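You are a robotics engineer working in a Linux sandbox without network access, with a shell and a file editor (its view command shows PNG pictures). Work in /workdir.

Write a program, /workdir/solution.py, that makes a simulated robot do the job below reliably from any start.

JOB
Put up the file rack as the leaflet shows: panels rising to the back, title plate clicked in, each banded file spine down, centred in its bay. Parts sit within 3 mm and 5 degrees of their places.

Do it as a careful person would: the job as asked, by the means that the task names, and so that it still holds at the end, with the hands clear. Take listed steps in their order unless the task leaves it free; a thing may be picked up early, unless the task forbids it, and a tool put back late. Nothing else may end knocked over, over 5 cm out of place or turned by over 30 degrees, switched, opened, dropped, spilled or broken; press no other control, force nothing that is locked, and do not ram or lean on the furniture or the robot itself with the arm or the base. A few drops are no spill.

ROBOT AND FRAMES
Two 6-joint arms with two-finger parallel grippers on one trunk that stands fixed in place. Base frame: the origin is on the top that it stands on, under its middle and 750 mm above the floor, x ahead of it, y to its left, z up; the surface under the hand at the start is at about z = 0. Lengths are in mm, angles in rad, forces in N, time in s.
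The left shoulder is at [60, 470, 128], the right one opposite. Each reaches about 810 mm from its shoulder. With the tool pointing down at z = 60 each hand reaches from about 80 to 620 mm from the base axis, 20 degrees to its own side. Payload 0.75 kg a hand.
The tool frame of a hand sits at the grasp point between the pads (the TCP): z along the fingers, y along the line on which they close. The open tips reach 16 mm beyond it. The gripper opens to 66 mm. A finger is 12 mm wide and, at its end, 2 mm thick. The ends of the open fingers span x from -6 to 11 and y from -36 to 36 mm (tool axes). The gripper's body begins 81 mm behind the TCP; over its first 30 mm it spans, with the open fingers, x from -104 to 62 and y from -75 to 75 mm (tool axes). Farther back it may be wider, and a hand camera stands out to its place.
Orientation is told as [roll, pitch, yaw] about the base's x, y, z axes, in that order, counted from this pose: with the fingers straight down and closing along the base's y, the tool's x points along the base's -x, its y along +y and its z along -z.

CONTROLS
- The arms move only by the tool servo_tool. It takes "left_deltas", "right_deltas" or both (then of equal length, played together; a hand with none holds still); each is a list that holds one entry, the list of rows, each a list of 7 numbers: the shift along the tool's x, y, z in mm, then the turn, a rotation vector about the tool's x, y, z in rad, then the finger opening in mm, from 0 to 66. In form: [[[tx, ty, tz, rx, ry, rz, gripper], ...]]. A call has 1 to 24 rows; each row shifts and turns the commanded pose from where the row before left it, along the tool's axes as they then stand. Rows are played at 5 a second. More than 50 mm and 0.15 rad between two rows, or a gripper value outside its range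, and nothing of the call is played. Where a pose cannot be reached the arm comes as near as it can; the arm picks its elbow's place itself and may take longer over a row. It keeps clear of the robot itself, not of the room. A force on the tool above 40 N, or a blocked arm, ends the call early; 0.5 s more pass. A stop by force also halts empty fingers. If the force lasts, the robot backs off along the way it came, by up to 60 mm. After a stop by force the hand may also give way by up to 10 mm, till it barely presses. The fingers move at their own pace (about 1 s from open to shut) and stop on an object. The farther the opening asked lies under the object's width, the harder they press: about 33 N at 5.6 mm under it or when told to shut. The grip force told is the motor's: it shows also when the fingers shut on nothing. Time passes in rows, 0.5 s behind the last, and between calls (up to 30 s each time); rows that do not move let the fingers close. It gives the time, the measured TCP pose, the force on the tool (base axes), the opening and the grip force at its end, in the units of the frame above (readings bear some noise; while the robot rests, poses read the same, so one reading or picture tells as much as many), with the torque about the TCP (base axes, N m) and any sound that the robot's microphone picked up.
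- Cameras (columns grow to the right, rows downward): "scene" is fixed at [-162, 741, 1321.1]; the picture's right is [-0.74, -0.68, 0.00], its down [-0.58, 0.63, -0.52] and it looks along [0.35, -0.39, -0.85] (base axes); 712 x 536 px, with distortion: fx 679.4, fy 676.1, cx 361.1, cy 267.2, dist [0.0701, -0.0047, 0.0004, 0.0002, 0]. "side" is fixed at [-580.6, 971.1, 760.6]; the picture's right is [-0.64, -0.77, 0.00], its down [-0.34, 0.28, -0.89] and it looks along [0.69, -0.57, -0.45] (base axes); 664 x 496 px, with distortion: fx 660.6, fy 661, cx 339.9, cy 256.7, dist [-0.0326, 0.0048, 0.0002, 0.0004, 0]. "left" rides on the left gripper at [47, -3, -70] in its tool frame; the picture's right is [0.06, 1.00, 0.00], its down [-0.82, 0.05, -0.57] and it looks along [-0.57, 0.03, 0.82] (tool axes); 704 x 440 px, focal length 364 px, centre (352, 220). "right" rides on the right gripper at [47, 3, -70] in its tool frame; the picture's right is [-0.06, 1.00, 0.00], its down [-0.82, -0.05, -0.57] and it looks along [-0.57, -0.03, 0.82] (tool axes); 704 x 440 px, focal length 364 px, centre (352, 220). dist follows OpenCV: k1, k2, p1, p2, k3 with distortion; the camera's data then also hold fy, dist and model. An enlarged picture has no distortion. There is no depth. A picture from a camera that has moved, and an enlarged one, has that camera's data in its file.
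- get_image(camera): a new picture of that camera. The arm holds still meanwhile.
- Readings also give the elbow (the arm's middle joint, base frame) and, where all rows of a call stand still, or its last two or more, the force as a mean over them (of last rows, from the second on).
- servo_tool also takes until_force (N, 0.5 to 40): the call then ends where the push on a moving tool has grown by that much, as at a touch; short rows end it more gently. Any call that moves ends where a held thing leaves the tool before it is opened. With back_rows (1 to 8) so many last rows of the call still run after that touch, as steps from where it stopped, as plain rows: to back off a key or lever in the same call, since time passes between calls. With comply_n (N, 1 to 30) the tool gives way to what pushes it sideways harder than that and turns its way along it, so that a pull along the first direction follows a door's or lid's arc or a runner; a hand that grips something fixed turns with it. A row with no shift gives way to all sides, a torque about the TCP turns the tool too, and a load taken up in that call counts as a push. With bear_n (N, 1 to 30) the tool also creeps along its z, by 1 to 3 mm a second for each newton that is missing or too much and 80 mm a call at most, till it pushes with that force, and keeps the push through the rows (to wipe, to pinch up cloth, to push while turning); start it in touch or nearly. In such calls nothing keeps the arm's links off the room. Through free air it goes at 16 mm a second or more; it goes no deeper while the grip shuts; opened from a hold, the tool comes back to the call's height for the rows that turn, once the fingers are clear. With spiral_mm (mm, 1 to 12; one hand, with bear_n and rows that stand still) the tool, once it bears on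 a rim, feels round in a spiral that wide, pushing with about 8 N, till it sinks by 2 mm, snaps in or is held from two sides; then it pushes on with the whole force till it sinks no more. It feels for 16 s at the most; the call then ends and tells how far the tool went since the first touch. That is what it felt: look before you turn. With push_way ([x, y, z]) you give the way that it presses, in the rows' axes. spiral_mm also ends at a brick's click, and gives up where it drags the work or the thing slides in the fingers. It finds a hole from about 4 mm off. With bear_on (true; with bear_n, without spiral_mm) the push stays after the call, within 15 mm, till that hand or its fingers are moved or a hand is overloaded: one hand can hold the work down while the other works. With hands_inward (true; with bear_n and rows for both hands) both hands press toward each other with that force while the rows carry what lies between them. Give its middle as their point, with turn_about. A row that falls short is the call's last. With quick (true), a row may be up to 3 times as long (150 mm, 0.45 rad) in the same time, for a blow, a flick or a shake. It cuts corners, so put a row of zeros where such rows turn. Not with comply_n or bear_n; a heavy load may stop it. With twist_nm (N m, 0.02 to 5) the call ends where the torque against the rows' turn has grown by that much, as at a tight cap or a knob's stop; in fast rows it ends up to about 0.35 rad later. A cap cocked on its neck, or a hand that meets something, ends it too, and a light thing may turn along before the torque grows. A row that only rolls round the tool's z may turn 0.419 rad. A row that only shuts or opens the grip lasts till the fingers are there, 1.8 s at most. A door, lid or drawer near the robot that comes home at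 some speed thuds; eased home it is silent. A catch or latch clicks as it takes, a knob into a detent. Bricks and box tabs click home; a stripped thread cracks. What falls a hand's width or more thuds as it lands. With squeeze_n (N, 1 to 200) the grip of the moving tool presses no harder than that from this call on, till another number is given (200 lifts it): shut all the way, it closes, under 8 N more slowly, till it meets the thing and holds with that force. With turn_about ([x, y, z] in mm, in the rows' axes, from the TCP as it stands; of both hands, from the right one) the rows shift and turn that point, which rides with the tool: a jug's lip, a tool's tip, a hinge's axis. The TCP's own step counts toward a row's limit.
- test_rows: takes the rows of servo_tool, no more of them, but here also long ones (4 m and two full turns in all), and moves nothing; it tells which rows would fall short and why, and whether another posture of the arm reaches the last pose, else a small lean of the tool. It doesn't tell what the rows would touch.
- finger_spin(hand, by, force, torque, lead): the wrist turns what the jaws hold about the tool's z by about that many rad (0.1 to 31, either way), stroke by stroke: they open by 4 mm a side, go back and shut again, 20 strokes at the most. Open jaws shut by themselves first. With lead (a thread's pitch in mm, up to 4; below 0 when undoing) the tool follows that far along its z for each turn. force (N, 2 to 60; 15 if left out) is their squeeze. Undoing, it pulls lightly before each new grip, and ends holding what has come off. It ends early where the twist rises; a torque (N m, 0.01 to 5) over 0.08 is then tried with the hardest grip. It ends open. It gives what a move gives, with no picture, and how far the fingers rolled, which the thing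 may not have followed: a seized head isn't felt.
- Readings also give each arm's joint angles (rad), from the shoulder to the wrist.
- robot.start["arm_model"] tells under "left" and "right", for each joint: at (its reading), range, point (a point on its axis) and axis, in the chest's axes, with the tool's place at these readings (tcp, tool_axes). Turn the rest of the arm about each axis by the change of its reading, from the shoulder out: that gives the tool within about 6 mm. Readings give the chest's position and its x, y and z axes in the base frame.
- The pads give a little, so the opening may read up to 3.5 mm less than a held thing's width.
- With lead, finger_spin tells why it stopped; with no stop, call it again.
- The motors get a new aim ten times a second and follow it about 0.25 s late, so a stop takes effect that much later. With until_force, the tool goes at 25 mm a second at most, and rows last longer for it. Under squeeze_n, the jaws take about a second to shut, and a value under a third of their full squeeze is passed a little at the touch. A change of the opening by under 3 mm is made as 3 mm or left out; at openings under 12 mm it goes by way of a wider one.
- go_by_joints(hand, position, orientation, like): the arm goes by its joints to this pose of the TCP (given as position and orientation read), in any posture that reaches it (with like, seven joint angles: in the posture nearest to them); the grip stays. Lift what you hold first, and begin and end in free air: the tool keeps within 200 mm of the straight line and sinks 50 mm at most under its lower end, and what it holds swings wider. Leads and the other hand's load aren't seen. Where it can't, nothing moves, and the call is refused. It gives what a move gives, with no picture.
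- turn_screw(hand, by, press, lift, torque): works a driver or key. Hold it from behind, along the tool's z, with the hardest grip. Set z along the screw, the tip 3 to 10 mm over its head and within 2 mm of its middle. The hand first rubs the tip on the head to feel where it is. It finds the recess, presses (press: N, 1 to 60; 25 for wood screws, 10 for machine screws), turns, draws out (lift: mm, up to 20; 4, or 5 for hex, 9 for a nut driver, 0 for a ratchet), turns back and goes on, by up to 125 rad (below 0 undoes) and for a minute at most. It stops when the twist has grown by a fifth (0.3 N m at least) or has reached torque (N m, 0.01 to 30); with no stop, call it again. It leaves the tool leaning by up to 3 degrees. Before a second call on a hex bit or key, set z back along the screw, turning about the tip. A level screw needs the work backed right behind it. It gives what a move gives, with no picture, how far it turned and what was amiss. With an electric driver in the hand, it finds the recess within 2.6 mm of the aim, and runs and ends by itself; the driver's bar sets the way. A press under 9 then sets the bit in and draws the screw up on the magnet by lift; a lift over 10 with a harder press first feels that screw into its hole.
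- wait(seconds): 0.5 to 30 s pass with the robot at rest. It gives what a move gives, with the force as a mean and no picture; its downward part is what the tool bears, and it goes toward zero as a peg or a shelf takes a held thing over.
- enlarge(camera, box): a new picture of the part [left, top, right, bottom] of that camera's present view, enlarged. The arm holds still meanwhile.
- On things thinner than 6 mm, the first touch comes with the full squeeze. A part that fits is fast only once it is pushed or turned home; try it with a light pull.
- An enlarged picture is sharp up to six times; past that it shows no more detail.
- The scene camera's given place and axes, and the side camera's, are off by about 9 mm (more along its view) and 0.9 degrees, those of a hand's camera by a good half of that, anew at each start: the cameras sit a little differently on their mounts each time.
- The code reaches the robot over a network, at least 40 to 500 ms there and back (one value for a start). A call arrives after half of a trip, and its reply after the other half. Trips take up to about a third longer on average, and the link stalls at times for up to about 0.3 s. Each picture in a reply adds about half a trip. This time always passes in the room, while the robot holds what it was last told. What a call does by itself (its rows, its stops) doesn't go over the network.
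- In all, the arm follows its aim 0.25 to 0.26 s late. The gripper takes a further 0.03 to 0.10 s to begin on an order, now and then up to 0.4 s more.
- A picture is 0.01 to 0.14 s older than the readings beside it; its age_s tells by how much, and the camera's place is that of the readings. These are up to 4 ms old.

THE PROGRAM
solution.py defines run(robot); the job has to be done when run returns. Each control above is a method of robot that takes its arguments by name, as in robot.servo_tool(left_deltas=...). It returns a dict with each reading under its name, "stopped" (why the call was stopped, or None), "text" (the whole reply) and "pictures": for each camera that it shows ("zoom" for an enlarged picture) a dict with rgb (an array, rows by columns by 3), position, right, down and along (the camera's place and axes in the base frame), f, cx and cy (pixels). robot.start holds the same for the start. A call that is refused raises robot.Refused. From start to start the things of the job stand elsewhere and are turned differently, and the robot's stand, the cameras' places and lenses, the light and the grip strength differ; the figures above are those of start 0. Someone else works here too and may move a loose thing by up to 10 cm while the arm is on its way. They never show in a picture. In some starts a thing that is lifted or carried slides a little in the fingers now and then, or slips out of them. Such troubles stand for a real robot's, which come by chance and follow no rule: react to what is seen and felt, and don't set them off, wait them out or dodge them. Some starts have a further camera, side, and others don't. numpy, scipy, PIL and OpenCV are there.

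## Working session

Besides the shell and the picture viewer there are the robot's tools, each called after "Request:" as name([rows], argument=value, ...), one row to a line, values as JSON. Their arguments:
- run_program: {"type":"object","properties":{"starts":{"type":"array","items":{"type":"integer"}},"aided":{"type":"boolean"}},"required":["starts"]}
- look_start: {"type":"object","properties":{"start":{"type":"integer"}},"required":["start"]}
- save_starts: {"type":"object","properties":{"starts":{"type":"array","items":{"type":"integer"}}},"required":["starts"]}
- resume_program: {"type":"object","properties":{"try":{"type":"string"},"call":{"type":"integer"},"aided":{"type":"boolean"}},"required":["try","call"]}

Start 0 reads:
time: 0.0
left_position: [313.3, 346.2, 323.3]
left_orientation: [0.005, 0.007, 0.0]
left_force: [0.6, 0.1, 0.0]
left_ft_torque: [0.01, 0.01, -0.03]
left_finger_gap: 66.0
left_gripper_force: 0.1
left_joint angles: [0.456, -0.204, 0.0, 1.473, -0.002, 1.881, 0.454]
left_elbow: [58.0, 471.0, 434.0]
right_position: [300.7, -470.2, 326.2]
right_orientation: [-0.002, 0.007, -0.003]
right_force: [0.4, 0.0, -0.2]
right_ft_torque: [-0.02, 0.02, 0.02]
right_finger_gap: 66.0
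right_gripper_force: 0.1
right_joint angles: [0.002, -0.335, 0.0, 1.583, -0.002, 1.901, 0.003]
right_elbow: [18.0, -470.0, 430.9]
chest position: [0.1, 0.0, 128.1]
chest axes: [[1.0, 0.0, 0.0], [0.0, 1.0, 0.0], [0.0, 0.0, 1.0]]
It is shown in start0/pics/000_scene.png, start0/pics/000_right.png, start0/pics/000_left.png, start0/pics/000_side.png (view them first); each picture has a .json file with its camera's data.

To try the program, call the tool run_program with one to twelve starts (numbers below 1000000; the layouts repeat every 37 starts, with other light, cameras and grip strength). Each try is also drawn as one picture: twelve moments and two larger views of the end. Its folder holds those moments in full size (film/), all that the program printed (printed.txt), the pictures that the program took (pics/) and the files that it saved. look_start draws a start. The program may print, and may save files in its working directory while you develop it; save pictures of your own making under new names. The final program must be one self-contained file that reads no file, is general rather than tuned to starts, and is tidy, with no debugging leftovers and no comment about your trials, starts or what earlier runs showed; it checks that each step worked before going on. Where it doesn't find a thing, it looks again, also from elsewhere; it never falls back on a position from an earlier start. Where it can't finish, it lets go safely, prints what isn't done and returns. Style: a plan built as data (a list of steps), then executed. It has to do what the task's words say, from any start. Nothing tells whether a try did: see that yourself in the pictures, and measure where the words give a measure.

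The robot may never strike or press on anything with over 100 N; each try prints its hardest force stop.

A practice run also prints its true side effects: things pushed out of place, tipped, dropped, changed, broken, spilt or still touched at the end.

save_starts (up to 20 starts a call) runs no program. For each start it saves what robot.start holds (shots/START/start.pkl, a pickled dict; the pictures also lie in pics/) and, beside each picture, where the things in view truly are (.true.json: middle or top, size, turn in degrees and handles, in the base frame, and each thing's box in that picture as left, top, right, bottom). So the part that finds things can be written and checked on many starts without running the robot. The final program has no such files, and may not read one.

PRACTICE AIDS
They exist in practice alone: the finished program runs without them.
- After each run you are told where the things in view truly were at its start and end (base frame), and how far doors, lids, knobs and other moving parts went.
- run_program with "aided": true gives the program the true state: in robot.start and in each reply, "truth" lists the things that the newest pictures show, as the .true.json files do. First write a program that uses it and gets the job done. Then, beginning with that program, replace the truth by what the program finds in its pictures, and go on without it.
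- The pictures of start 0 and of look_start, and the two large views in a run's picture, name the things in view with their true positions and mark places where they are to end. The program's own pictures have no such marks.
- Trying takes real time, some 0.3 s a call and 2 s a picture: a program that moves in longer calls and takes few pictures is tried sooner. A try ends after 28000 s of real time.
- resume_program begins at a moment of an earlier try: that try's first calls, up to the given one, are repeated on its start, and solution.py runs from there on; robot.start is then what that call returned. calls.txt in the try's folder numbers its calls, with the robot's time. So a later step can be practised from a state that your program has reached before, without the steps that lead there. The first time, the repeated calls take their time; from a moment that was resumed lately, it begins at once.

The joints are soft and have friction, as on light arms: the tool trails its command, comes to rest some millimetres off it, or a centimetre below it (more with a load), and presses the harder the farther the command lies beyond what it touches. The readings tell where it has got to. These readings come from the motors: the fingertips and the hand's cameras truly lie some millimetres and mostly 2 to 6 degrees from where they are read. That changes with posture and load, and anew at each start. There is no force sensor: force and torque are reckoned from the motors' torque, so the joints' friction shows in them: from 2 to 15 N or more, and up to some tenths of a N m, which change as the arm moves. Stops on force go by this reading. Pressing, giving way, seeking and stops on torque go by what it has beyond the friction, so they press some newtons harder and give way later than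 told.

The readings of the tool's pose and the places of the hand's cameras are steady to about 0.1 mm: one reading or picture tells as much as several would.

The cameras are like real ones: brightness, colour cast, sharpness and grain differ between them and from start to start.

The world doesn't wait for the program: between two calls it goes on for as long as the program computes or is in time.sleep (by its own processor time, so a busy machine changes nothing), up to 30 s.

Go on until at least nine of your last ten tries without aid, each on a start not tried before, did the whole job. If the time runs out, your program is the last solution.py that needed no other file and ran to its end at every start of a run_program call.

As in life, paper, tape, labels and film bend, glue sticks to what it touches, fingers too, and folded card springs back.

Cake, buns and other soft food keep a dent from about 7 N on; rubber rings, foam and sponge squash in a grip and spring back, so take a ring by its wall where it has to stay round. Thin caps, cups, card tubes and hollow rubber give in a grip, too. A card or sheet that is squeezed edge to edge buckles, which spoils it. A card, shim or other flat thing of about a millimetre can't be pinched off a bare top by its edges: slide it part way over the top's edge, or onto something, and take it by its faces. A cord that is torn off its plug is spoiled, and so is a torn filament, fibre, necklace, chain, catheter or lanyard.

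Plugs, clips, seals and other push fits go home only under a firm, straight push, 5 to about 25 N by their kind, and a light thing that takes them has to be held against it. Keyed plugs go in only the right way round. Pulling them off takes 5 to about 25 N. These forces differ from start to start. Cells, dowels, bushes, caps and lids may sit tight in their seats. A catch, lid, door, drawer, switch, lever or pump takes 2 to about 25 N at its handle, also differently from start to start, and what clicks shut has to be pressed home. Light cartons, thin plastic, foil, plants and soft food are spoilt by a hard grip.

```bash
cd /workdir; ls -laR . | head -50; for f in start0/pics/*.json; do echo $f; cat $f; echo; done; nproc; free -g; python3 -V
```

```text
.:
total 16
drwxr-xr-x  4 agent agent 4096 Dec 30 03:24 .
drwxr-xr-x 22 root  root  4096 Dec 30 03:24 ..
drwxr-xr-x  2 agent agent 4096 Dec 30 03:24 pics
drwxr-xr-x  3 agent agent 4096 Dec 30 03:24 start0

./pics:
total 8
drwxr-xr-x 2 agent agent 4096 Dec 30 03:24 .
drwxr-xr-x 4 agent agent 4096 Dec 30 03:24 ..

./start0:
total 12
drwxr-xr-x 3 agent agent 4096 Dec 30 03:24 .
drwxr-xr-x 4 agent agent 4096 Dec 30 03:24 ..
drwxr-xr-x 2 agent agent 4096 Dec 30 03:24 pics

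./start0/pics:
total 1904
drwxr-xr-x 2 agent agent   4096 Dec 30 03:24 .
drwxr-xr-x 3 agent agent   4096 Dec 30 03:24 ..
-rw-r--r-- 1 agent agent    194 Jan  1  1970 000_left.json
-rw-r--r-- 1 agent agent 380555 Jan  1  1970 000_left.png
-rw-r--r-- 1 agent agent    198 Jan  1  1970 000_right.json
-rw-r--r-- 1 agent agent 433147 Jan  1  1970 000_right.png
-rw-r--r-- 1 agent agent    275 Jan  1  1970 000_scene.json
-rw-r--r-- 1 agent agent 616955 Jan  1  1970 000_scene.png
-rw-r--r-- 1 agent agent    275 Jan  1  1970 000_side.json
-rw-r--r-- 1 agent agent 490873 Jan  1  1970 000_side.png
start0/pics/000_left.json
{"position": [266.7, 342.0, 394.4], "right": [-0.0585, 0.9983, 0.0067], "down": [0.8212, 0.0443, 0.5689], "along": [0.5676, 0.0388, -0.8224], "f": 363.9, "cx": 352.0, "cy": 220.0, "age_s": 0.03}
start0/pics/000_right.json
{"position": [253.1, -467.6, 395.8], "right": [0.0637, 0.9979, -0.0011], "down": [0.8212, -0.0518, 0.5684], "along": [0.5672, -0.0372, -0.8227], "f": 363.9, "cx": 352.0, "cy": 220.0, "age_s": 0.026}
start0/pics/000_scene.json
{"position": [-162.0, 741.0, 1321.1], "right": [-0.7359, -0.6771, 0.0], "down": [-0.5767, 0.6268, -0.524], "along": [0.3548, -0.3856, -0.8517], "f": 679.4, "cx": 361.1, "cy": 267.2, "fy": 676.1, "dist": [0.0701, -0.0047, 0.0004, 0.0002, 0], "model": "radial", "age_s": 0.096}
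start0/pics/000_side.json
{"position": [-580.6, 971.1, 760.6], "right": [-0.6353, -0.7723, 0.0], "down": [-0.3446, 0.2835, -0.8949], "along": [0.6912, -0.5685, -0.4462], "f": 660.6, "cx": 339.9, "cy": 256.7, "fy": 661.0, "dist": [-0.0326, 0.0048, 0.0002, 0.0004, 0], "model": "radial", "age_s": 0.075}
2
               total        used        free      shared  buff/cache   available
Mem:               3           0           3           0           0           3
Swap:              0           0           0
Python 3.13.15
```

View /workdir/start0/pics/000_scene.png

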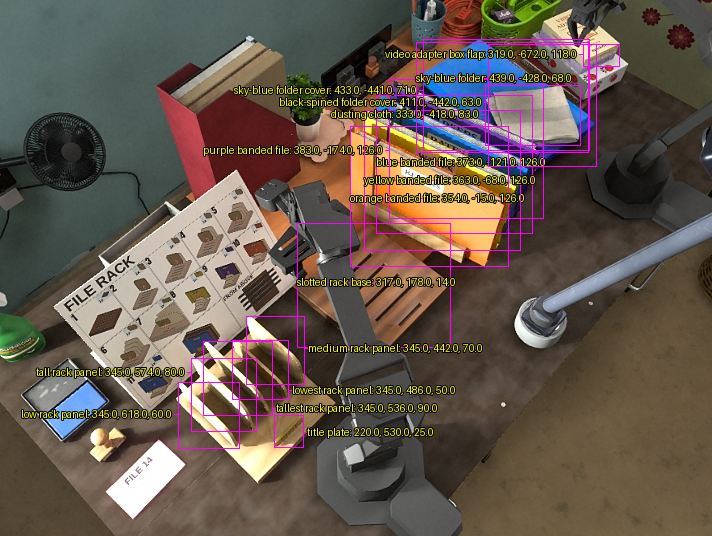

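View /workdir/start0/pics/000_right.png

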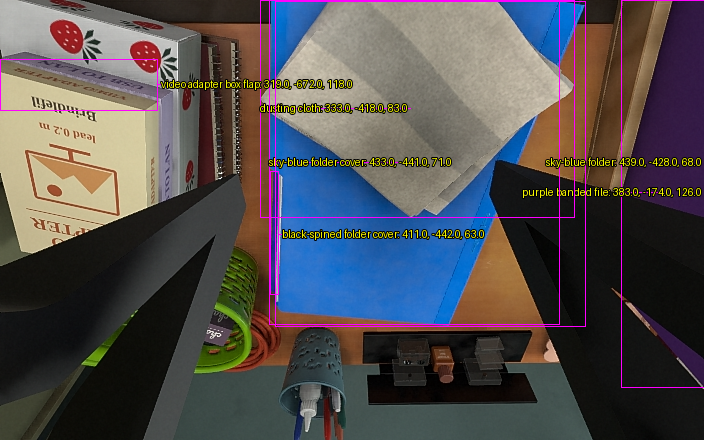

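View /workdir/start0/pics/000_left.png

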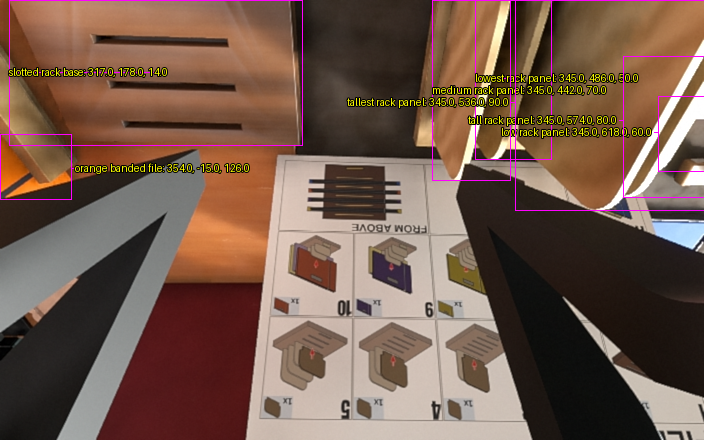

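View /workdir/start0/pics/000_side.png

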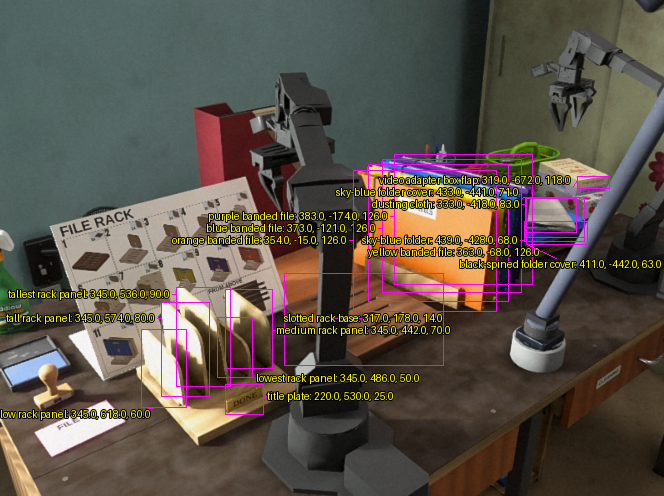

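Request:
save_starts(starts=[0,1,2,3,4,5,6,7,8,9,10,11,12,13,14,15,16,17,18,19])

```text
shots/0: start.pkl, pics/000_scene.true.json, pics/000_right.true.json, pics/000_left.true.json, pics/000_side.true.json
shots/1: start.pkl, pics/000_scene.true.json, pics/000_right.true.json, pics/000_left.true.json, pics/000_side.true.json
shots/2: start.pkl, pics/000_scene.true.json, pics/000_right.true.json, pics/000_left.true.json, pics/000_side.true.json
shots/3: start.pkl, pics/000_scene.true.json, pics/000_right.true.json, pics/000_left.true.json, pics/000_side.true.json
shots/4: start.pkl, pics/000_scene.true.json, pics/000_right.true.json, pics/000_left.true.json, pics/000_side.true.json
shots/5: start.pkl, pics/000_scene.true.json, pics/000_right.true.json, pics/000_left.true.json, pics/000_side.true.json
start 6: the simulator could not run this start; take another
start 7: the simulator could not run this start; take another
shots/8: start.pkl, pics/000_scene.true.json, pics/000_right.true.json, pics/000_left.true.json, pics/000_side.true.json
start 9: the simulator could not run this start; take another
shots/10: start.pkl, pics/000_scene.true.json, pics/000_right.true.json, pics/000_left.true.json, pics/000_side.true.json
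shots/11: start.pkl, pics/000_scene.true.json, pics/000_right.true.json, pics/000_left.true.json, pics/000_side.true.json
shots/12: start.pkl, pics/000_scene.true.json, pics/000_right.true.json, pics/000_left.true.json, pics/000_side.true.json
shots/13: start.pkl, pics/000_scene.true.json, pics/000_right.true.json, pics/000_left.true.json, pics/000_side.true.json
shots/14: start.pkl, pics/000_scene.true.json, pics/000_right.true.json, pics/000_left.true.json, pics/000_side.true.json
shots/15: start.pkl, pics/000_scene.true.json, pics/000_right.true.json, pics/000_left.true.json, pics/000_side.true.json
shots/16: start.pkl, pics/000_scene.true.json, pics/000_right.true.json, pics/000_left.true.json, pics/000_side.true.json
shots/17: start.pkl, pics/000_scene.true.json, pics/000_right.true.json, pics/000_left.true.json, pics/000_side.true.json
shots/18: start.pkl, pics/000_scene.true.json, pics/000_right.true.json, pics/000_left.true.json, pics/000_side.true.json
shots/19: start.pkl, pics/000_scene.true.json, pics/000_right.true.json, pics/000_left.true.json, pics/000_side.true.json
```

Request:
look_start(start=1)

```text
time: 0.0
left_position: [306.1, 357.5, 263.3]
left_orientation: [0.003, 0.007, 0.0]
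left_force: [0.2, -0.6, 0.4]
left_ft_torque: [0.0, 0.03, 0.0]
left_finger_gap: 66.0
left_gripper_force: 0.0
left_joint angles: [0.428, -0.283, 0.0, 1.752, 0.0, 1.681, 0.428]
left_elbow: [36.0, 481.1, 432.9]
right_position: [300.4, -470.1, 326.5]
right_orientation: [0.002, 0.007, -0.004]
right_force: [0.5, 0.4, 0.3]
right_ft_torque: [-0.01, 0.0, -0.02]
right_finger_gap: 66.0
right_gripper_force: 0.1
right_joint angles: [-0.002, -0.337, 0.0, 1.583, 0.002, 1.901, 0.002]
right_elbow: [17.1, -470.0, 431.0]
chest position: [0.1, 0.1, 127.9]
chest axes: [[1.0, 0.0, 0.0], [0.0, 1.0, 0.0], [0.0, 0.0, 1.0]]
pictures: runs/002_start1/pics/000_scene.png, runs/002_start1/pics/000_right.png, runs/002_start1/pics/000_left.png, runs/002_start1/pics/000_side.png
```

```bash
cd /workdir; ls shots/0/pics; cat shots/0/pics/000_scene.true.json; echo; python3 -c "
import pickle
s=pickle.load(open('shots/0/start.pkl','rb'))
for k,v in s.items():
    if k=='pictures':
        for c,p in v.items(): print(c,{a:(b if a!='rgb' else b.shape) for a,b in p.items()})
    else: print(k,repr(v))
"; pip list 2>/dev/null
```

```text
000_left.json
000_left.png
000_left.true.json
000_right.json
000_right.png
000_right.true.json
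000_scene.json
000_scene.png
000_scene.true.json
000_side.json
000_side.png
000_side.true.json
{"time_s": 0.0, "things": [{"name": "slotted rack base", "centre": [317.0, 178.0, 14.0], "size": [240.0, 240.0, 28.0], "yaw": -89.0, "tilt": 0, "foot_top_z": [0.0, 28.0], "box": [297, 223, 450, 347]}, {"name": "lowest rack panel", "centre": [345.0, 486.0, 50.0], "size": [6.0, 150.0, 90.0], "yaw": -90.0, "tilt": 0, "foot_top_z": [5.0, 95.0], "box": [232, 340, 288, 399]}, {"name": "low rack panel", "centre": [345.0, 618.0, 60.0], "size": [6.0, 150.0, 110.0], "yaw": -90.0, "tilt": 0, "foot_top_z": [5.0, 115.0], "box": [178, 382, 239, 448]}, {"name": "medium rack panel", "centre": [345.0, 442.0, 70.0], "size": [6.0, 150.0, 130.0], "yaw": -90.0, "tilt": 0, "foot_top_z": [5.0, 135.0], "box": [246, 316, 304, 384]}, {"name": "tall rack panel", "centre": [345.0, 574.0, 80.0], "size": [6.0, 150.0, 150.0], "yaw": -90.0, "tilt": 0, "foot_top_z": [5.0, 155.0], "box": [191, 358, 256, 431]}, {"name": "tallest rack panel", "centre": [345.0, 536.0, 90.0], "size": [6.0, 150.0, 170.0], "yaw": -90.0, "tilt": 4, "foot_top_z": [5.0, 175.0], "box": [203, 341, 272, 415]}, {"name": "blue banded file", "centre": [373.0, -121.0, 126.0], "size": [18.0, 360.0, 235.0], "yaw": -80.0, "tilt": 0, "foot_top_z": [8.0, 243.0], "box": [376, 95, 532, 233]}, {"name": "orange banded file", "centre": [354.0, -15.0, 126.0], "size": [18.0, 360.0, 235.0], "yaw": -80.0, "tilt": 0, "foot_top_z": [8.0, 243.0], "box": [350, 126, 508, 266]}, {"name": "purple banded file", "centre": [383.0, -174.0, 126.0], "size": [18.0, 360.0, 235.0], "yaw": -80.0, "tilt": 0, "foot_top_z": [8.0, 243.0], "box": [389, 79, 543, 218]}, {"name": "yellow banded file", "centre": [363.0, -68.0, 126.0], "size": [18.0, 360.0, 235.0], "yaw": -80.0, "tilt":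 0, "foot_top_z": [8.0, 243.0], "box": [364, 110, 520, 250]}, {"name": "title plate", "centre": [220.0, 530.0, 25.0], "size": [70.0, 6.0, 34.0], "yaw": -90.0, "tilt": 0, "foot_top_z": [8.0, 42.0], "box": [274, 415, 303, 447]}, {"name": "dusting cloth", "centre": [333.0, -418.0, 83.0], "corners": [[461.0, -401.0, 75.0], [323.0, -295.0, 93.0], [215.0, -435.0, 73.0], [338.0, -544.0, 86.0]], "top_z": 102.0, "own_corners": [[461.0, -401.0, 75.0], [450.0, -387.0, 80.0], [452.0, -384.0, 86.0], [452.0, -410.0, 91.0]], "lies_open": 0.27, "box": [485, 85, 580, 145]}, {"name": "black-spined folder cover", "centre": [411.0, -442.0, 63.0], "handles": [[307.0, -533.0, 63.0]], "moves": "turns", "axis": [-0.99, 0.14, 0.0], "pivot": [430.0, -333.0, 64.0], "now": -0.0, "shut_open": [0.0, 182.0], "box": [488, 44, 596, 166]}, {"name": "sky-blue folder cover", "centre": [433.0, -441.0, 71.0], "handles": [[331.0, -536.0, 71.0]], "moves": "turns", "axis": [-0.99, 0.13, 0.0], "pivot": [452.0, -335.0, 72.0], "now": -0.0, "shut_open": [0.0, 182.0], "box": [423, 39, 589, 150]}, {"name": "video adapter box flap", "centre": [319.0, -672.0, 118.0], "handles": [[317.0, -672.0, 112.0]], "moves": "turns", "axis": [0.28, 0.96, 0.0], "pivot": [317.0, -672.0, 130.0], "now": 0.0, "shut_open": [0.0, 165.0], "box": [583, 44, 619, 66]}, {"name": "sky-blue folder", "centre": [439.0, -428.0, 68.0], "size": [232.0, 372.0, 8.0], "yaw": -98.0, "tilt": 0, "foot_top_z": [64.0, 72.0], "box": [416, 42, 588, 152]}]}
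stopped None
text 'time: 0.0\nleft_position: [313.3, 346.2, 323.3]\nleft_orientation: [0.005, 0.007, 0.0]\nleft_force: [0.6, 0.1, 0.0]\nleft_ft_torque: [0.01, 0.01, -0.03]\nleft_finger_gap: 66.0\nleft_gripper_force: 0.1\nleft_joint angles: [0.456, -0.204, 0.0, 1.473, -0.002, 1.881, 0.454]\nleft_elbow: [58.0, 471.0, 434.0]\nright_position: [300.7, -470.2, 326.2]\nright_orientation: [-0.002, 0.007, -0.003]\nright_force: [0.4, 0.0, -0.2]\nright_ft_torque: [-0.02, 0.02, 0.02]\nright_finger_gap: 66.0\nright_gripper_force: 0.1\nright_joint angles: [0.002, -0.335, 0.0, 1.583, -0.002, 1.901, 0.003]\nright_elbow: [18.0, -470.0, 430.9]\nchest position: [0.1, 0.0, 128.1]\nchest axes: [[1.0, 0.0, 0.0], [0.0, 1.0, 0.0], [0.0, 0.0, 1.0]]'
time 0.0
left_position [313.3, 346.2, 323.3]
left_orientation [0.005, 0.007, 0.0]
left_force [0.6, 0.1, 0.0]
left_ft_torque [0.01, 0.01, -0.03]
left_finger_gap 66.0
left_gripper_force 0.1
left_joint angles [0.456, -0.204, 0.0, 1.473, -0.002, 1.881, 0.454]
left_elbow [58.0, 471.0, 434.0]
right_position [300.7, -470.2, 326.2]
right_orientation [-0.002, 0.007, -0.003]
right_force [0.4, 0.0, -0.2]
right_ft_torque [-0.02, 0.02, 0.02]
right_finger_gap 66.0
right_gripper_force 0.1
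right_joint angles [0.002, -0.335, 0.0, 1.583, -0.002, 1.901, 0.003]
right_elbow [18.0, -470.0, 430.9]
chest position [0.1, 0.0, 128.1]
chest axes [[1.0, 0.0, 0.0], [0.0, 1.0, 0.0], [0.0, 0.0, 1.0]]
scene {'position': array([-162. ,  741. , 1321.1]), 'right': array([-0.7359, -0.6771,  0.    ]), 'down': array([-0.5767,  0.6268, -0.524 ]), 'along': array([ 0.3548, -0.3856, -0.8517]), 'f': 679.4, 'cx': 361.1, 'cy': 267.2, 'fy': 676.1, 'dist': array([ 0.0701, -0.0047,  0.0004,  0.0002,  0.    ]), 'model': 'radial', 'age_s': 0.096, 'rgb': (536, 712, 3)}
right {'position': array([ 253.1, -467.6,  395.8]), 'right': array([ 0.0637,  0.9979, -0.0011]), 'down': array([ 0.8212, -0.0518,  0.5684]), 'along': array([ 0.5672, -0.0372, -0.8227]), 'f': 363.9, 'cx': 352.0, 'cy': 220.0, 'age_s': 0.026, 'rgb': (440, 704, 3)}
left {'position': array([266.7, 342. , 394.4]), 'right': array([-0.0585,  0.9983,  0.0067]), 'down': array([0.8212, 0.0443, 0.5689]), 'along': array([ 0.5676,  0.0388, -0.8224]), 'f': 363.9, 'cx': 352.0, 'cy': 220.0, 'age_s': 0.03, 'rgb': (440, 704, 3)}
side {'position': array([-580.6,  971.1,  760.6]), 'right': array([-0.6353, -0.7723,  0.    ]), 'down': array([-0.3446,  0.2835, -0.8949]), 'along': array([ 0.6912, -0.5685, -0.4462]), 'f': 660.6, 'cx': 339.9, 'cy': 256.7, 'fy': 661.0, 'dist': array([-0.0326,  0.0048,  0.0002,  0.0004,  0.    ]), 'model': 'radial', 'age_s': 0.075, 'rgb': (496, 664, 3)}
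arm_model {'left': {'at': [0.45588, -0.20455, 0.0, 1.47341, -0.0014, 1.88216, 0.45448], 'range': [[-3.05433, 3.05433], [-1.81514, 1.22173], [0.0, 0.0], [0.03491, 3.10669], [-3.05433, 3.05433], [-1.8326, 2.19911], [-3.05433, 3.05433]], 'point': [[60.0, 470.0, -48.0], [60.0, 470.0, 0.0], [60.0, 470.0, 0.0], [57.6, 471.2, 305.9], [229.1, 387.1, 365.4], [314.8, 345.1, 395.1], [314.0, 345.6, 290.4]], 'axis': [[0.0, 0.0, -1.0], [0.4402, 0.8979, 0.0], [0.0, 0.0, 0.0], [0.4402, 0.8979, 0.0], [-0.8573, 0.4203, -0.2974], [0.4398, 0.8981, 0.0014], [0.0079, -0.0054, 1.0]], 'slides': [False, False, False, False, False, False, False], 'tcp': [313.3, 346.2, 195.4], 'tool_axes': [[-1.0, 0.0, 0.0071], [0.0001, 1.0, 0.0054], [-0.0071, 0.0054, -1.0]]}, 'right': {'at': [0.00087, -0.33493, 0.0, 1.58354, -0.0014, 1.90084, 0.00279], 'range': [[-3.05433, 3.05433], [-1.81514, 1.22173], [0.0, 0.0], [0.03491, 3.10669], [-3.05433, 3.05433], [-1.8326, 2.19911], [-3.05433, 3.05433]], 'point': [[60.0, -470.0, -48.0], [60.0, -470.0, 0.0], [60.0, -470.0, 0.0], [17.6, -470.0, 302.9], [207.3, -469.9, 366.3], [302.2, -469.8, 397.9], [301.4, -469.9, 293.2]], 'axis': [[0.0, 0.0, 1.0], [-0.0009, 1.0, 0.0], [0.0, 0.0, 0.0], [-0.0009, 1.0, 0.0], [0.9485, 0.0009, 0.3167], [-0.0005, 1.0, -0.0014], [-0.0079, -0.0014, -1.0]], 'slides': [False, False, False, False, False, False, False], 'tcp': [300.7, -470.1, 198.2], 'tool_axes': [[-1.0, 0.0031, 0.0071], [0.0031, 1.0, -0.0014], [-0.0071, -0.0014, -1.0]]}}
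```

Request:
save_starts(starts=[20,21,22,23,24,25,26,27,28,29,30,31,32,33,34,35,36,43,44,46])

```text
shots/20: start.pkl, pics/000_scene.true.json, pics/000_right.true.json, pics/000_left.true.json, pics/000_side.true.json
shots/21: start.pkl, pics/000_scene.true.json, pics/000_right.true.json, pics/000_left.true.json, pics/000_side.true.json
shots/22: start.pkl, pics/000_scene.true.json, pics/000_right.true.json, pics/000_left.true.json, pics/000_side.true.json
shots/23: start.pkl, pics/000_scene.true.json, pics/000_right.true.json, pics/000_left.true.json, pics/000_side.true.json
shots/24: start.pkl, pics/000_scene.true.json, pics/000_right.true.json, pics/000_left.true.json, pics/000_side.true.json
shots/25: start.pkl, pics/000_scene.true.json, pics/000_right.true.json, pics/000_left.true.json, pics/000_side.true.json
shots/26: start.pkl, pics/000_scene.true.json, pics/000_right.true.json, pics/000_left.true.json, pics/000_side.true.json
shots/27: start.pkl, pics/000_scene.true.json, pics/000_right.true.json, pics/000_left.true.json, pics/000_side.true.json
shots/28: start.pkl, pics/000_scene.true.json, pics/000_right.true.json, pics/000_left.true.json, pics/000_side.true.json
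shots/29: start.pkl, pics/000_scene.true.json, pics/000_right.true.json, pics/000_left.true.json, pics/000_side.true.json
shots/30: start.pkl, pics/000_scene.true.json, pics/000_right.true.json, pics/000_left.true.json, pics/000_side.true.json
shots/31: start.pkl, pics/000_scene.true.json, pics/000_right.true.json, pics/000_left.true.json, pics/000_side.true.json
shots/32: start.pkl, pics/000_scene.true.json, pics/000_right.true.json, pics/000_left.true.json, pics/000_side.true.json
shots/33: start.pkl, pics/000_scene.true.json, pics/000_right.true.json, pics/000_left.true.json, pics/000_side.true.json
shots/34: start.pkl, pics/000_scene.true.json, pics/000_right.true.json, pics/000_left.true.json, pics/000_side.true.json
shots/35: start.pkl, pics/000_scene.true.json, pics/000_right.true.json, pics/000_left.true.json, pics/000_side.true.json
shots/36: start.pkl, pics/000_scene.true.json, pics/000_right.true.json, pics/000_left.true.json, pics/000_side.true.json
shots/43: start.pkl, pics/000_scene.true.json, pics/000_right.true.json, pics/000_left.true.json, pics/000_side.true.json
shots/44: start.pkl, pics/000_scene.true.json, pics/000_right.true.json, pics/000_left.true.json, pics/000_side.true.json
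shots/46: start.pkl, pics/000_scene.true.json, pics/000_right.true.json, pics/000_left.true.json, pics/000_side.true.json
```

View /workdir/runs/002_start1/pics/000_scene.png

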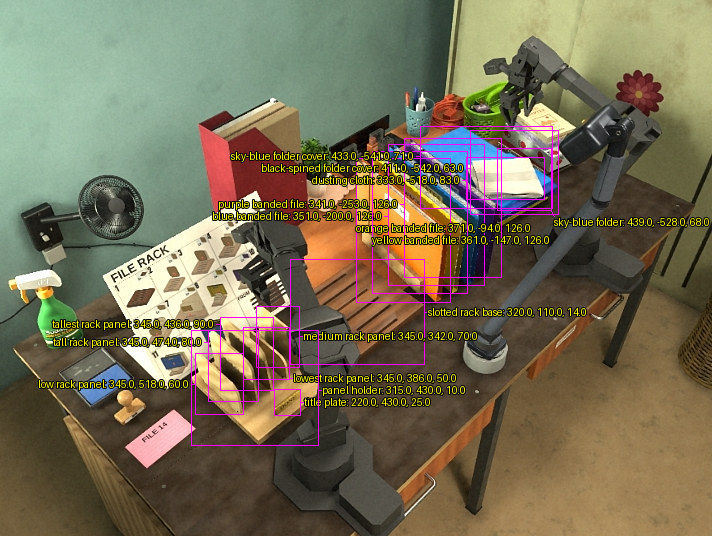

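```bash
cd /workdir; cat > tab.py <<'E'
import json,glob,pickle,os
for s in sorted(int(x) for x in os.listdir('shots')):
    if not os.path.exists(f'shots/{s}/start.pkl'): continue
    T={}
    for f in glob.glob(f'shots/{s}/pics/*.true.json'):
        for t in json.load(open(f))['things']: T[t['name']]=t
    st=pickle.load(open(f'shots/{s}/start.pkl','rb'))
    print('==',s,st['left_position'],st['right_position'],st['left_elbow'],st['pictures']['scene']['position'],st['pictures']['scene']['f'],st['pictures']['left']['f'],list(st['pictures']))
    o=[]
    for n,t in T.items():
        if any(k in n for k in ['rack','banded','title','holder','stand','leaflet']):
            o.append(f"{n.replace(' rack panel','').replace(' banded file','')}:{[int(x) for x in t['centre']]}y{t.get('yaw'):.0f}t{t.get('tilt')}")
    print('   ',' '.join(o).replace(', ',','))
E
python3 tab.py; pip list 2>/dev/null; python3 -c "import numpy,scipy,cv2,PIL;print(numpy.__version__,scipy.__version__,cv2.__version__)"
```

```text
== 0 [313.3, 346.2, 323.3] [300.7, -470.2, 326.2] [58.0, 471.0, 434.0] [-162.   741.  1321.1] 679.4 363.9 ['scene', 'right', 'left', 'side']
    slotted rack base:[317,178,14]y-89t0 lowest:[345,486,50]y-90t0 low:[345,618,60]y-90t0 medium:[345,442,70]y-90t0 tall:[345,574,80]y-90t0 tallest:[345,536,90]y-90t4 blue:[373,-121,126]y-80t0 orange:[354,-15,126]y-80t0 purple:[383,-174,126]y-80t0 yellow:[363,-68,126]y-80t0 title plate:[220,530,25]y-90t0
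== 1 [306.1, 357.5, 263.3] [300.4, -470.1, 326.5] [36.0, 481.1, 432.9] [-555.1  999.8 1357.6] 712.8 363.9 ['scene', 'right', 'left', 'side']
    slotted rack base:[320,110,14]y-90t0 lowest:[345,386,50]y-90t0 low:[345,518,60]y-90t0 medium:[345,342,70]y-90t0 tall:[345,474,80]y-90t0 tallest:[345,436,90]y-90t4 blue:[351,-200,126]y-101t0 orange:[371,-94,126]y-101t0 purple:[341,-253,126]y-101t0 yellow:[361,-147,126]y-101t0 title plate:[220,430,25]y-90t0 panel holder:[315,430,10]y-90t0
== 2 [327.0, 450.5, 309.0] [300.6, -469.9, 326.3] [39.0, 472.0, 433.0] [-103.1  816.  1295.5] 664.1 363.9 ['scene', 'right', 'left', 'side']
    slotted rack base:[320,210,14]y-90t0 lowest:[345,486,50]y-90t0 low:[345,618,60]y-90t0 medium:[345,442,70]y-90t0 tall:[345,574,80]y-90t0 tallest:[345,536,90]y-90t4 blue:[381,-107,126]y-86t0 orange:[374,1,126]y-86t0 purple:[385,-161,126]y-86t0 yellow:[378,-53,126]y-86t0 title plate:[220,530,25]y-90t0
== 3 [235.8, 346.3, 376.1] [300.7, -470.4, 326.0] [22.1, 497.1, 429.8] [ 310.3  326.7 1209.8] 414.5 363.9 ['scene', 'right', 'left', 'side']
    slotted rack base:[317,197,14]y-91t0 lowest:[345,486,50]y-90t0 low:[345,618,60]y-90t0 medium:[345,442,70]y-90t0 tall:[345,574,80]y-90t0 tallest:[345,536,90]y-90t4 blue:[362,-175,126]y-91t0 orange:[363,-67,126]y-91t0 purple:[361,-229,126]y-91t0 yellow:[362,-121,126]y-91t0 title plate:[220,530,25]y-90t0
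== 4 [284.7, 434.7, 377.0] [300.5, -470.0, 326.4] [25.8, 474.9, 432.0] [-613.1  999.9 1432.4] 712.8 363.9 ['scene', 'right', 'left', 'side']
    slotted rack base:[320,181,14]y-89t0 lowest:[345,486,50]y-90t0 low:[345,618,60]y-90t0 medium:[345,442,70]y-90t0 tall:[345,574,80]y-90t0 tallest:[345,536,90]y-90t4 blue:[380,-131,126]y-91t0 orange:[382,-23,126]y-91t0 purple:[378,-184,126]y-91t0 yellow:[381,-77,126]y-91t0 title plate:[220,530,25]y-90t0
== 5 [313.6, 335.3, 315.7] [300.2, -469.8, 326.1] [60.0, 470.0, 433.8] [ -34.7  595.1 1028.6] 450.9 363.9 ['scene', 'right', 'left', 'side']
    slotted rack base:[320,210,14]y-91t0 lowest:[345,486,50]y-90t0 low:[345,618,60]y-90t0 medium:[345,442,70]y-90t0 tall:[345,574,80]y-90t0 tallest:[345,536,90]y-90t4 blue:[336,-176,126]y-95t0 orange:[346,-68,126]y-95t0 purple:[332,-230,126]y-95t0 yellow:[341,-122,126]y-95t0 title plate:[220,530,25]y-90t0
== 8 [342.0, 419.3, 331.0] [300.5, -470.0, 326.4] [64.1, 469.0, 434.1] [-194.6  762.2 1303.2] 676.9 363.9 ['scene', 'right', 'left', 'side']
    slotted rack base:[314,201,14]y-89t0 lowest:[345,486,50]y-90t0 low:[345,618,60]y-90t0 medium:[345,442,70]y-90t0 tall:[345,574,80]y-90t0 tallest:[345,536,90]y-90t4 blue:[357,-171,126]y-82t0 orange:[342,-64,126]y-82t0 purple:[365,-225,126]y-82t0 yellow:[350,-118,126]y-82t0 title plate:[220,530,25]y-90t0
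== 10 [303.2, 404.0, 292.4] [300.4, -470.0, 326.0] [21.0, 481.0, 430.9] [ 496.5  398.5 1172.2] 451.8 363.9 ['scene', 'right', 'left', 'side']
    slotted rack base:[321,205,14]y-90t0 lowest:[345,486,50]y-90t0 low:[345,618,60]y-90t0 medium:[345,442,70]y-90t0 tall:[345,574,80]y-90t0 tallest:[345,536,90]y-90t4 blue:[374,-165,126]y-81t0 orange:[358,-58,126]y-81t0 purple:[382,-219,126]y-81t0 yellow:[366,-112,126]y-81t0 title plate:[220,530,25]y-90t0
== 11 [296.0, 195.4, 261.9] [286.7, -43.0, 259.5] [102.9, 419.0, 426.9] [1284.7  732.7 1423.4] 712.8 363.9 ['scene', 'right', 'left', 'side']
    slotted rack base:[320,10,14]y-90t0 lowest:[345,286,50]y-90t0 low:[345,418,60]y-90t0 medium:[345,242,70]y-90t0 tall:[345,374,80]y-90t0 tallest:[345,336,90]y-90t4 blue:[416,-311,126]y-71t0 orange:[381,-209,126]y-71t0 purple:[434,-362,126]y-71t0 yellow:[399,-260,126]y-71t0 title plate:[220,330,25]y-90t0 panel holder:[315,330,10]y-90t0 file rack leaflet:[558,298,133]y-89t0 folder stand:[408,-286,25]y-71t0
== 12 [229.4, 350.4, 372.9] [300.6, -470.2, 326.1] [16.0, 501.0, 428.9] [ 673.   151.7 1142.3] 483.4 363.9 ['scene', 'right', 'left', 'side']
    slotted rack base:[313,112,14]y-93t0 lowest:[345,436,50]y-90t0 low:[345,568,60]y-90t0 medium:[345,392,70]y-90t0 tall:[345,524,80]y-90t0 tallest:[345,486,90]y-90t4 blue:[345,-189,126]y-102t0 orange:[368,-84,126]y-102t0 purple:[333,-242,126]y-102t0 yellow:[356,-137,126]y-102t0 title plate:[220,480,25]y-90t0
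== 13 [274.5, 403.6, 376.0] [300.5, -469.9, 326.0] [24.1, 481.1, 432.0] [ 378.3  383.7 1558.5] 603.2 363.9 ['scene', 'right', 'left', 'side']
    slotted rack base:[320,210,14]y-90t0 lowest:[345,486,50]y-90t0 low:[345,618,60]y-90t0 medium:[345,442,70]y-90t0 tall:[345,574,80]y-90t0 tallest:[345,536,90]y-90t4 blue:[421,-148,126]y-81t0 orange:[405,-42,126]y-81t0 purple:[429,-202,126]y-81t0 yellow:[413,-95,126]y-81t0 title plate:[220,530,25]y-90t0
== 14 [308.6, 175.0, 262.2] [287.6, -40.6, 260.3] [118.9, 400.8, 420.0] [860.6 -30.1 952.7] 514.3 363.9 ['scene', 'right', 'left', 'side']
    slotted rack base:[320,10,14]y-90t0 lowest:[345,286,50]y-90t0 low:[345,418,60]y-90t0 medium:[345,242,70]y-90t0 tall:[345,374,80]y-90t0 tallest:[345,336,90]y-90t4 blue:[374,-328,126]y-101t0 orange:[395,-222,126]y-101t0 purple:[363,-381,126]y-101t0 yellow:[384,-275,126]y-101t0 title plate:[220,330,25]y-90t0 panel holder:[315,330,10]y-90t0 file rack leaflet:[554,280,133]y-90t0 folder stand:[379,-301,25]y-101t0
== 15 [277.2, 405.8, 345.0] [300.7, -469.7, 326.5] [13.0, 483.9, 430.1] [ 499.3  180.5 1196.7] 560.2 363.9 ['scene', 'right', 'left', 'side']
    slotted rack base:[312,138,14]y-91t0 lowest:[345,436,50]y-90t0 low:[345,568,60]y-90t0 medium:[345,392,70]y-90t0 tall:[345,524,80]y-90t0 tallest:[345,486,90]y-90t4 blue:[366,-205,126]y-93t0 orange:[373,-97,126]y-93t0 purple:[363,-259,126]y-93t0 yellow:[369,-151,126]y-93t0 title plate:[220,480,25]y-90t0
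== 16 [295.3, 407.6, 263.4] [300.7, -470.3, 326.2] [9.0, 484.1, 428.8] [1102.2  550.5 1237.7] 700.9 363.9 ['scene', 'right', 'left', 'side']
    slotted rack base:[312,161,14]y-87t0 lowest:[345,486,50]y-90t0 low:[345,618,60]y-90t0 medium:[345,442,70]y-90t0 tall:[345,574,80]y-90t0 tallest:[345,536,90]y-90t4 blue:[370,-167,126]y-80t0 orange:[351,-61,126]y-80t0 purple:[379,-220,126]y-80t0 yellow:[360,-114,126]y-80t0 title plate:[220,530,25]y-90t0 panel holder:[315,530,10]y-90t0
== 17 [311.7, 169.1, 262.3] [286.2, -615.2, 283.4] [123.0, 395.1, 418.0] [985.9  41.1 973.8] 511.6 363.9 ['scene', 'right', 'left', 'side']
    slotted rack base:[320,10,14]y-90t0 lowest:[345,286,50]y-90t0 low:[345,418,60]y-90t0 medium:[345,242,70]y-90t0 tall:[345,374,80]y-90t0 tallest:[345,336,90]y-90t4 blue:[425,-330,126]y-81t0 orange:[409,-224,126]y-81t0 purple:[434,-384,126]y-81t0 yellow:[417,-277,126]y-81t0 title plate:[220,330,25]y-90t0
== 18 [303.3, 183.5, 261.9] [286.9, -44.2, 261.0] [112.1, 409.1, 422.9] [906.3 -32.2 863.8] 527.2 363.9 ['scene', 'right', 'left', 'side']
    slotted rack base:[320,10,14]y-90t0 lowest:[345,286,50]y-90t0 low:[345,418,60]y-90t0 medium:[345,242,70]y-90t0 tall:[345,374,80]y-90t0 tallest:[345,336,90]y-90t4 blue:[338,-299,126]y-90t0 orange:[338,-191,126]y-90t0 purple:[338,-353,126]y-90t0 yellow:[338,-245,126]y-90t0 title plate:[220,330,25]y-90t0 panel holder:[315,330,10]y-90t0 file rack leaflet:[554,280,133]y-90t0 folder stand:[338,-272,25]y-90t0
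== 19 [278.8, 312.7, 351.0] [300.4, -470.2, 325.9] [56.2, 472.9, 433.9] [-161.7  751.4 1269.6] 668.1 363.9 ['scene', 'right', 'left', 'side']
    slotted rack base:[320,160,14]y-90t0 lowest:[345,436,50]y-90t0 low:[345,568,60]y-90t0 medium:[345,392,70]y-90t0 tall:[345,524,80]y-90t0 tallest:[345,486,90]y-90t4 blue:[382,-190,126]y-104t0 orange:[407,-85,126]y-104t0 purple:[369,-243,126]y-104t0 yellow:[394,-138,126]y-104t0 title plate:[220,480,25]y-90t0
== 20 [319.9, 339.1, 262.7] [300.4, -470.0, 326.2] [55.0, 473.1, 433.9] [ 309.1  317.7 1209.4] 448.9 363.9 ['scene', 'right', 'left', 'side']
    slotted rack base:[320,210,14]y-90t0 lowest:[345,486,50]y-90t0 low:[345,618,60]y-90t0 medium:[345,442,70]y-90t0 tall:[345,574,80]y-90t0 tallest:[345,536,90]y-90t4 blue:[374,-99,126]y-85t0 orange:[365,9,126]y-85t0 purple:[379,-153,126]y-85t0 yellow:[370,-45,126]y-85t0 title plate:[220,530,25]y-90t0
== 21 [317.2, 467.5, 286.6] [300.7, -469.8, 326.2] [24.0, 470.1, 431.9] [-594.8  929.  1484.6] 712.8 363.9 ['scene', 'right', 'left', 'side']
    slotted rack base:[319,204,14]y-90t0 lowest:[345,486,50]y-90t0 low:[345,618,60]y-90t0 medium:[345,442,70]y-90t0 tall:[345,574,80]y-90t0 tallest:[345,536,90]y-90t4 blue:[365,-109,126]y-82t0 orange:[351,-2,126]y-82t0 purple:[373,-162,126]y-82t0 yellow:[358,-55,126]y-82t0 title plate:[220,530,25]y-90t0 panel holder:[315,530,10]y-90t0
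== 22 [307.8, 175.3, 298.2] [344.9, -82.2, 260.4] [122.9, 394.7, 417.9] [889.3  17.6 955.4] 529.4 363.9 ['scene', 'right', 'left', 'side']
    slotted rack base:[320,10,14]y-90t0 lowest:[345,286,50]y-90t0 low:[345,418,60]y-90t0 medium:[345,242,70]y-90t0 tall:[345,374,80]y-90t0 tallest:[345,336,90]y-90t4 blue:[426,-297,126]y-83t0 orange:[413,-190,126]y-83t0 purple:[433,-351,126]y-83t0 yellow:[420,-244,126]y-83t0 title plate:[220,330,25]y-90t0 folder stand:[423,-271,25]y-83t0 panel holder:[315,330,10]y-90t0 file rack leaflet:[554,280,133]y-90t0
== 23 [277.4, 410.1, 338.2] [300.4, -469.9, 326.4] [9.0, 484.0, 428.9] [ 608.1  344.2 1512.4] 712.8 363.9 ['scene', 'right', 'left', 'side']
    slotted rack base:[318,160,14]y-90t0 lowest:[345,436,50]y-90t0 low:[345,568,60]y-90t0 medium:[345,392,70]y-90t0 tall:[345,524,80]y-90t0 tallest:[345,486,90]y-90t4 blue:[389,-186,126]y-111t0 orange:[427,-85,126]y-111t0 purple:[370,-237,126]y-111t0 yellow:[408,-136,126]y-111t0 title plate:[220,480,25]y-90t0
== 24 [339.2, 310.3, 262.2] [300.3, -470.6, 326.5] [82.0, 457.1, 433.1] [-224.7  758.5 1185.9] 699.9 363.9 ['scene', 'right', 'left', 'side']
    slotted rack base:[313,85,14]y-91t0 lowest:[345,386,50]y-90t0 low:[345,518,60]y-90t0 medium:[345,342,70]y-90t0 tall:[345,474,80]y-90t0 tallest:[345,436,90]y-90t4 blue:[365,-262,126]y-102t0 orange:[387,-156,126]y-102t0 purple:[355,-315,126]y-102t0 yellow:[376,-209,126]y-102t0 title plate:[220,430,25]y-90t0 panel holder:[315,430,10]y-90t0 file rack leaflet:[554,380,133]y-90t0
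== 25 [260.5, 328.3, 337.9] [300.6, -470.1, 326.3] [32.0, 490.2, 432.0] [1034.5  196.7  932.7] 475.1 363.9 ['scene', 'right', 'left', 'side']
    slotted rack base:[314,202,14]y-88t0 lowest:[345,486,50]y-90t0 low:[345,618,60]y-90t0 medium:[345,442,70]y-90t0 tall:[345,574,80]y-90t0 tallest:[345,536,90]y-90t4 blue:[381,-173,126]y-90t0 orange:[381,-65,126]y-90t0 purple:[381,-227,126]y-90t0 yellow:[381,-119,126]y-90t0 title plate:[220,530,25]y-90t0
== 26 [306.0, 178.6, 262.0] [276.8, -88.3, 282.1] [116.1, 404.0, 421.0] [1142.  -229.8 1175.3] 712.8 363.9 ['scene', 'right', 'left', 'side']
    slotted rack base:[320,10,14]y-90t0 lowest:[345,286,50]y-90t0 low:[345,418,60]y-90t0 medium:[345,242,70]y-90t0 tall:[345,374,80]y-90t0 tallest:[345,336,90]y-90t4 blue:[348,-342,126]y-112t0 orange:[388,-241,126]y-112t0 purple:[328,-392,126]y-112t0 yellow:[368,-291,126]y-112t0 title plate:[220,330,25]y-90t0 panel holder:[315,330,10]y-90t0 file rack leaflet:[556,265,133]y-91t0 folder stand:[358,-316,25]y-112t0
== 27 [274.1, 316.3, 318.3] [300.5, -470.0, 326.1] [41.8, 482.9, 433.1] [ 426.7  228.8 1524.9] 657.3 363.9 ['scene', 'right', 'left', 'side']
    slotted rack base:[314,105,14]y-91t0 lowest:[345,386,50]y-90t0 low:[345,518,60]y-90t0 medium:[345,342,70]y-90t0 tall:[345,474,80]y-90t0 tallest:[345,436,90]y-90t4 blue:[363,-199,126]y-101t0 orange:[383,-93,126]y-101t0 purple:[353,-253,126]y-101t0 yellow:[373,-146,126]y-101t0 title plate:[220,430,25]y-90t0
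== 28 [316.0, 437.0, 317.1] [300.6, -470.0, 326.5] [31.8, 473.9, 432.9] [  79.7  556.4 1489.3] 605.9 363.9 ['scene', 'right', 'left', 'side']
    slotted rack base:[318,200,14]y-88t0 lowest:[345,486,50]y-90t0 low:[345,618,60]y-90t0 medium:[345,442,70]y-90t0 tall:[345,574,80]y-90t0 tallest:[345,536,90]y-90t4 blue:[393,-104,126]y-82t0 orange:[379,3,126]y-82t0 purple:[400,-158,126]y-82t0 yellow:[386,-51,126]y-82t0 title plate:[220,530,25]y-90t0
== 29 [355.5, 394.0, 326.1] [300.5, -470.0, 326.3] [81.1, 464.9, 433.1] [-156.9  823.5 1284.1] 683.1 363.9 ['scene', 'right', 'left', 'side']
    slotted rack base:[314,215,14]y-88t0 lowest:[345,486,50]y-90t0 low:[345,618,60]y-90t0 medium:[345,442,70]y-90t0 tall:[345,574,80]y-90t0 tallest:[345,536,90]y-90t4 blue:[347,-140,126]y-87t0 orange:[341,-32,126]y-87t0 purple:[349,-194,126]y-87t0 yellow:[344,-86,126]y-87t0 title plate:[220,530,25]y-90t0
== 30 [315.1, 387.5, 263.5] [300.7, -469.6, 326.4] [33.1, 479.1, 432.9] [ 901.2  348.1 1015.6] 492.7 363.9 ['scene', 'right', 'left', 'side']
    slotted rack base:[320,210,14]y-90t0 lowest:[345,486,50]y-90t0 low:[345,618,60]y-90t0 medium:[345,442,70]y-90t0 tall:[345,574,80]y-90t0 tallest:[345,536,90]y-90t4 blue:[384,-110,126]y-73t0 orange:[353,-6,126]y-73t0 purple:[400,-161,126]y-73t0 yellow:[369,-58,126]y-73t0 title plate:[220,530,25]y-90t0 panel holder:[315,530,10]y-90t0
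== 31 [324.2, 488.5, 336.6] [300.9, -470.2, 326.3] [44.1, 469.0, 433.1] [-175.3  801.5 1271.6] 679.4 363.9 ['scene', 'right', 'left', 'side']
    slotted rack base:[320,210,14]y-90t0 lowest:[345,486,50]y-90t0 low:[345,618,60]y-90t0 medium:[345,442,70]y-90t0 tall:[345,574,80]y-90t0 tallest:[345,536,90]y-90t4 blue:[390,-124,126]y-80t0 orange:[372,-18,126]y-80t0 purple:[399,-178,126]y-80t0 yellow:[381,-71,126]y-80t0 title plate:[220,530,25]y-90t0
== 32 [338.2, 461.1, 322.2] [300.4, -469.9, 326.5] [53.1, 469.8, 433.9] [ 469.9  -18.8 1227.2] 425.8 363.9 ['scene', 'right', 'left', 'side']
    slotted rack base:[319,223,14]y-89t0 lowest:[345,486,50]y-90t0 low:[345,618,60]y-90t0 medium:[345,442,70]y-90t0 tall:[345,574,80]y-90t0 tallest:[345,536,90]y-90t4 blue:[407,-154,126]y-84t0 orange:[395,-46,126]y-84t0 purple:[412,-208,126]y-84t0 yellow:[401,-100,126]y-84t0 title plate:[220,530,25]y-90t0
== 33 [334.8, 453.7, 323.7] [300.2, -470.1, 326.6] [50.9, 471.1, 434.1] [  -2.1  196.4 1122.1] 590.7 363.9 ['scene', 'right', 'left', 'side']
    slotted rack base:[320,110,14]y-90t0 lowest:[345,386,50]y-90t0 low:[345,518,60]y-90t0 medium:[345,342,70]y-90t0 tall:[345,474,80]y-90t0 tallest:[345,436,90]y-90t4 blue:[390,-254,126]y-94t0 orange:[397,-146,126]y-94t0 purple:[387,-307,126]y-94t0 yellow:[394,-200,126]y-94t0 title plate:[220,430,25]y-90t0
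== 34 [295.5, 458.0, 356.0] [300.7, -470.5, 326.2] [23.8, 471.8, 431.9] [-513.1  915.2 1542.9] 712.8 363.9 ['scene', 'right', 'left', 'side']
    slotted rack base:[318,202,14]y-93t0 lowest:[345,486,50]y-90t0 low:[345,618,60]y-90t0 medium:[345,442,70]y-90t0 tall:[345,574,80]y-90t0 tallest:[345,536,90]y-90t4 blue:[381,-172,126]y-89t0 orange:[379,-64,126]y-89t0 purple:[382,-226,126]y-89t0 yellow:[380,-118,126]y-89t0 title plate:[220,530,25]y-90t0
== 35 [317.6, 398.8, 316.8] [300.4, -470.0, 326.0] [41.2, 475.1, 433.1] [-187.6  742.3 1322.4] 680.7 363.9 ['scene', 'right', 'left', 'side']
    slotted rack base:[315,209,14]y-93t0 lowest:[345,486,50]y-90t0 low:[345,618,60]y-90t0 medium:[345,442,70]y-90t0 tall:[345,574,80]y-90t0 tallest:[345,536,90]y-90t4 blue:[349,-165,126]y-86t0 orange:[341,-57,126]y-86t0 purple:[353,-219,126]y-86t0 yellow:[345,-111,126]y-86t0 title plate:[220,530,25]y-90t0
== 36 [338.2, 246.9, 263.1] [348.4, -67.2, 260.0] [107.1, 431.9, 427.9] [1030.5  179.   813.5] 495.7 363.9 ['scene', 'right', 'left', 'side']
    slotted rack base:[311,16,14]y-91t0 lowest:[345,286,50]y-90t0 low:[345,418,60]y-90t0 medium:[345,242,70]y-90t0 tall:[345,374,80]y-90t0 tallest:[345,336,90]y-90t4 blue:[425,-319,126]y-82t0 orange:[410,-212,126]y-82t0 purple:[433,-372,126]y-82t0 yellow:[418,-265,126]y-82t0 title plate:[220,330,25]y-90t0 panel holder:[315,330,10]y-90t0 file rack leaflet:[550,265,133]y-89t0 folder stand:[422,-292,25]y-82t0
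== 43 [321.4, 268.9, 262.8] [348.0, -67.0, 260.4] [86.1, 450.0, 432.0] [  83.2 -119.1 1077.5] 497.9 363.9 ['scene', 'right', 'left', 'side']
    slotted rack base:[320,10,14]y-90t0 lowest:[345,286,50]y-90t0 low:[345,418,60]y-90t0 medium:[345,242,70]y-90t0 tall:[345,374,80]y-90t0 tallest:[345,336,90]y-90t4 blue:[397,-303,126]y-101t0 orange:[417,-197,126]y-101t0 purple:[387,-356,126]y-101t0 yellow:[407,-250,126]y-101t0 title plate:[220,330,25]y-90t0 panel holder:[315,330,10]y-90t0 file rack leaflet:[554,280,133]y-90t0 folder stand:[402,-276,25]y-101t0
== 44 [324.0, 264.8, 283.7] [349.1, -64.1, 262.0] [93.0, 445.0, 431.0] [1072.6   12.6 1221.5] 712.8 363.9 ['scene', 'right', 'left', 'side']
    slotted rack base:[320,10,14]y-90t0 lowest:[345,286,50]y-90t0 low:[345,418,60]y-90t0 medium:[345,242,70]y-90t0 tall:[345,374,80]y-90t0 tallest:[345,336,90]y-90t4 blue:[346,-300,126]y-106t0 orange:[376,-196,126]y-106t0 purple:[331,-352,126]y-106t0 yellow:[361,-248,126]y-106t0 title plate:[220,330,25]y-90t0 panel holder:[315,330,10]y-90t0 file rack leaflet:[556,288,133]y-90t0 folder stand:[354,-274,25]y-106t0
== 46 [308.1, 175.2, 262.3] [287.2, -613.6, 289.5] [118.2, 400.8, 420.1] [ 940.7  -48.9 1012.9] 498.2 363.9 ['scene', 'right', 'left', 'side']
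    slotted rack base:[320,10,14]y-90t0 lowest:[345,286,50]y-90t0 low:[345,418,60]y-90t0 medium:[345,242,70]y-90t0 tall:[345,374,80]y-90t0 tallest:[345,336,90]y-90t4 blue:[406,-327,126]y-105t0 orange:[434,-222,126]y-105t0 purple:[391,-379,126]y-105t0 yellow:[420,-274,126]y-105t0 title plate:[220,330,25]y-90t0
2.3.5 1.16.1 4.12.0
```

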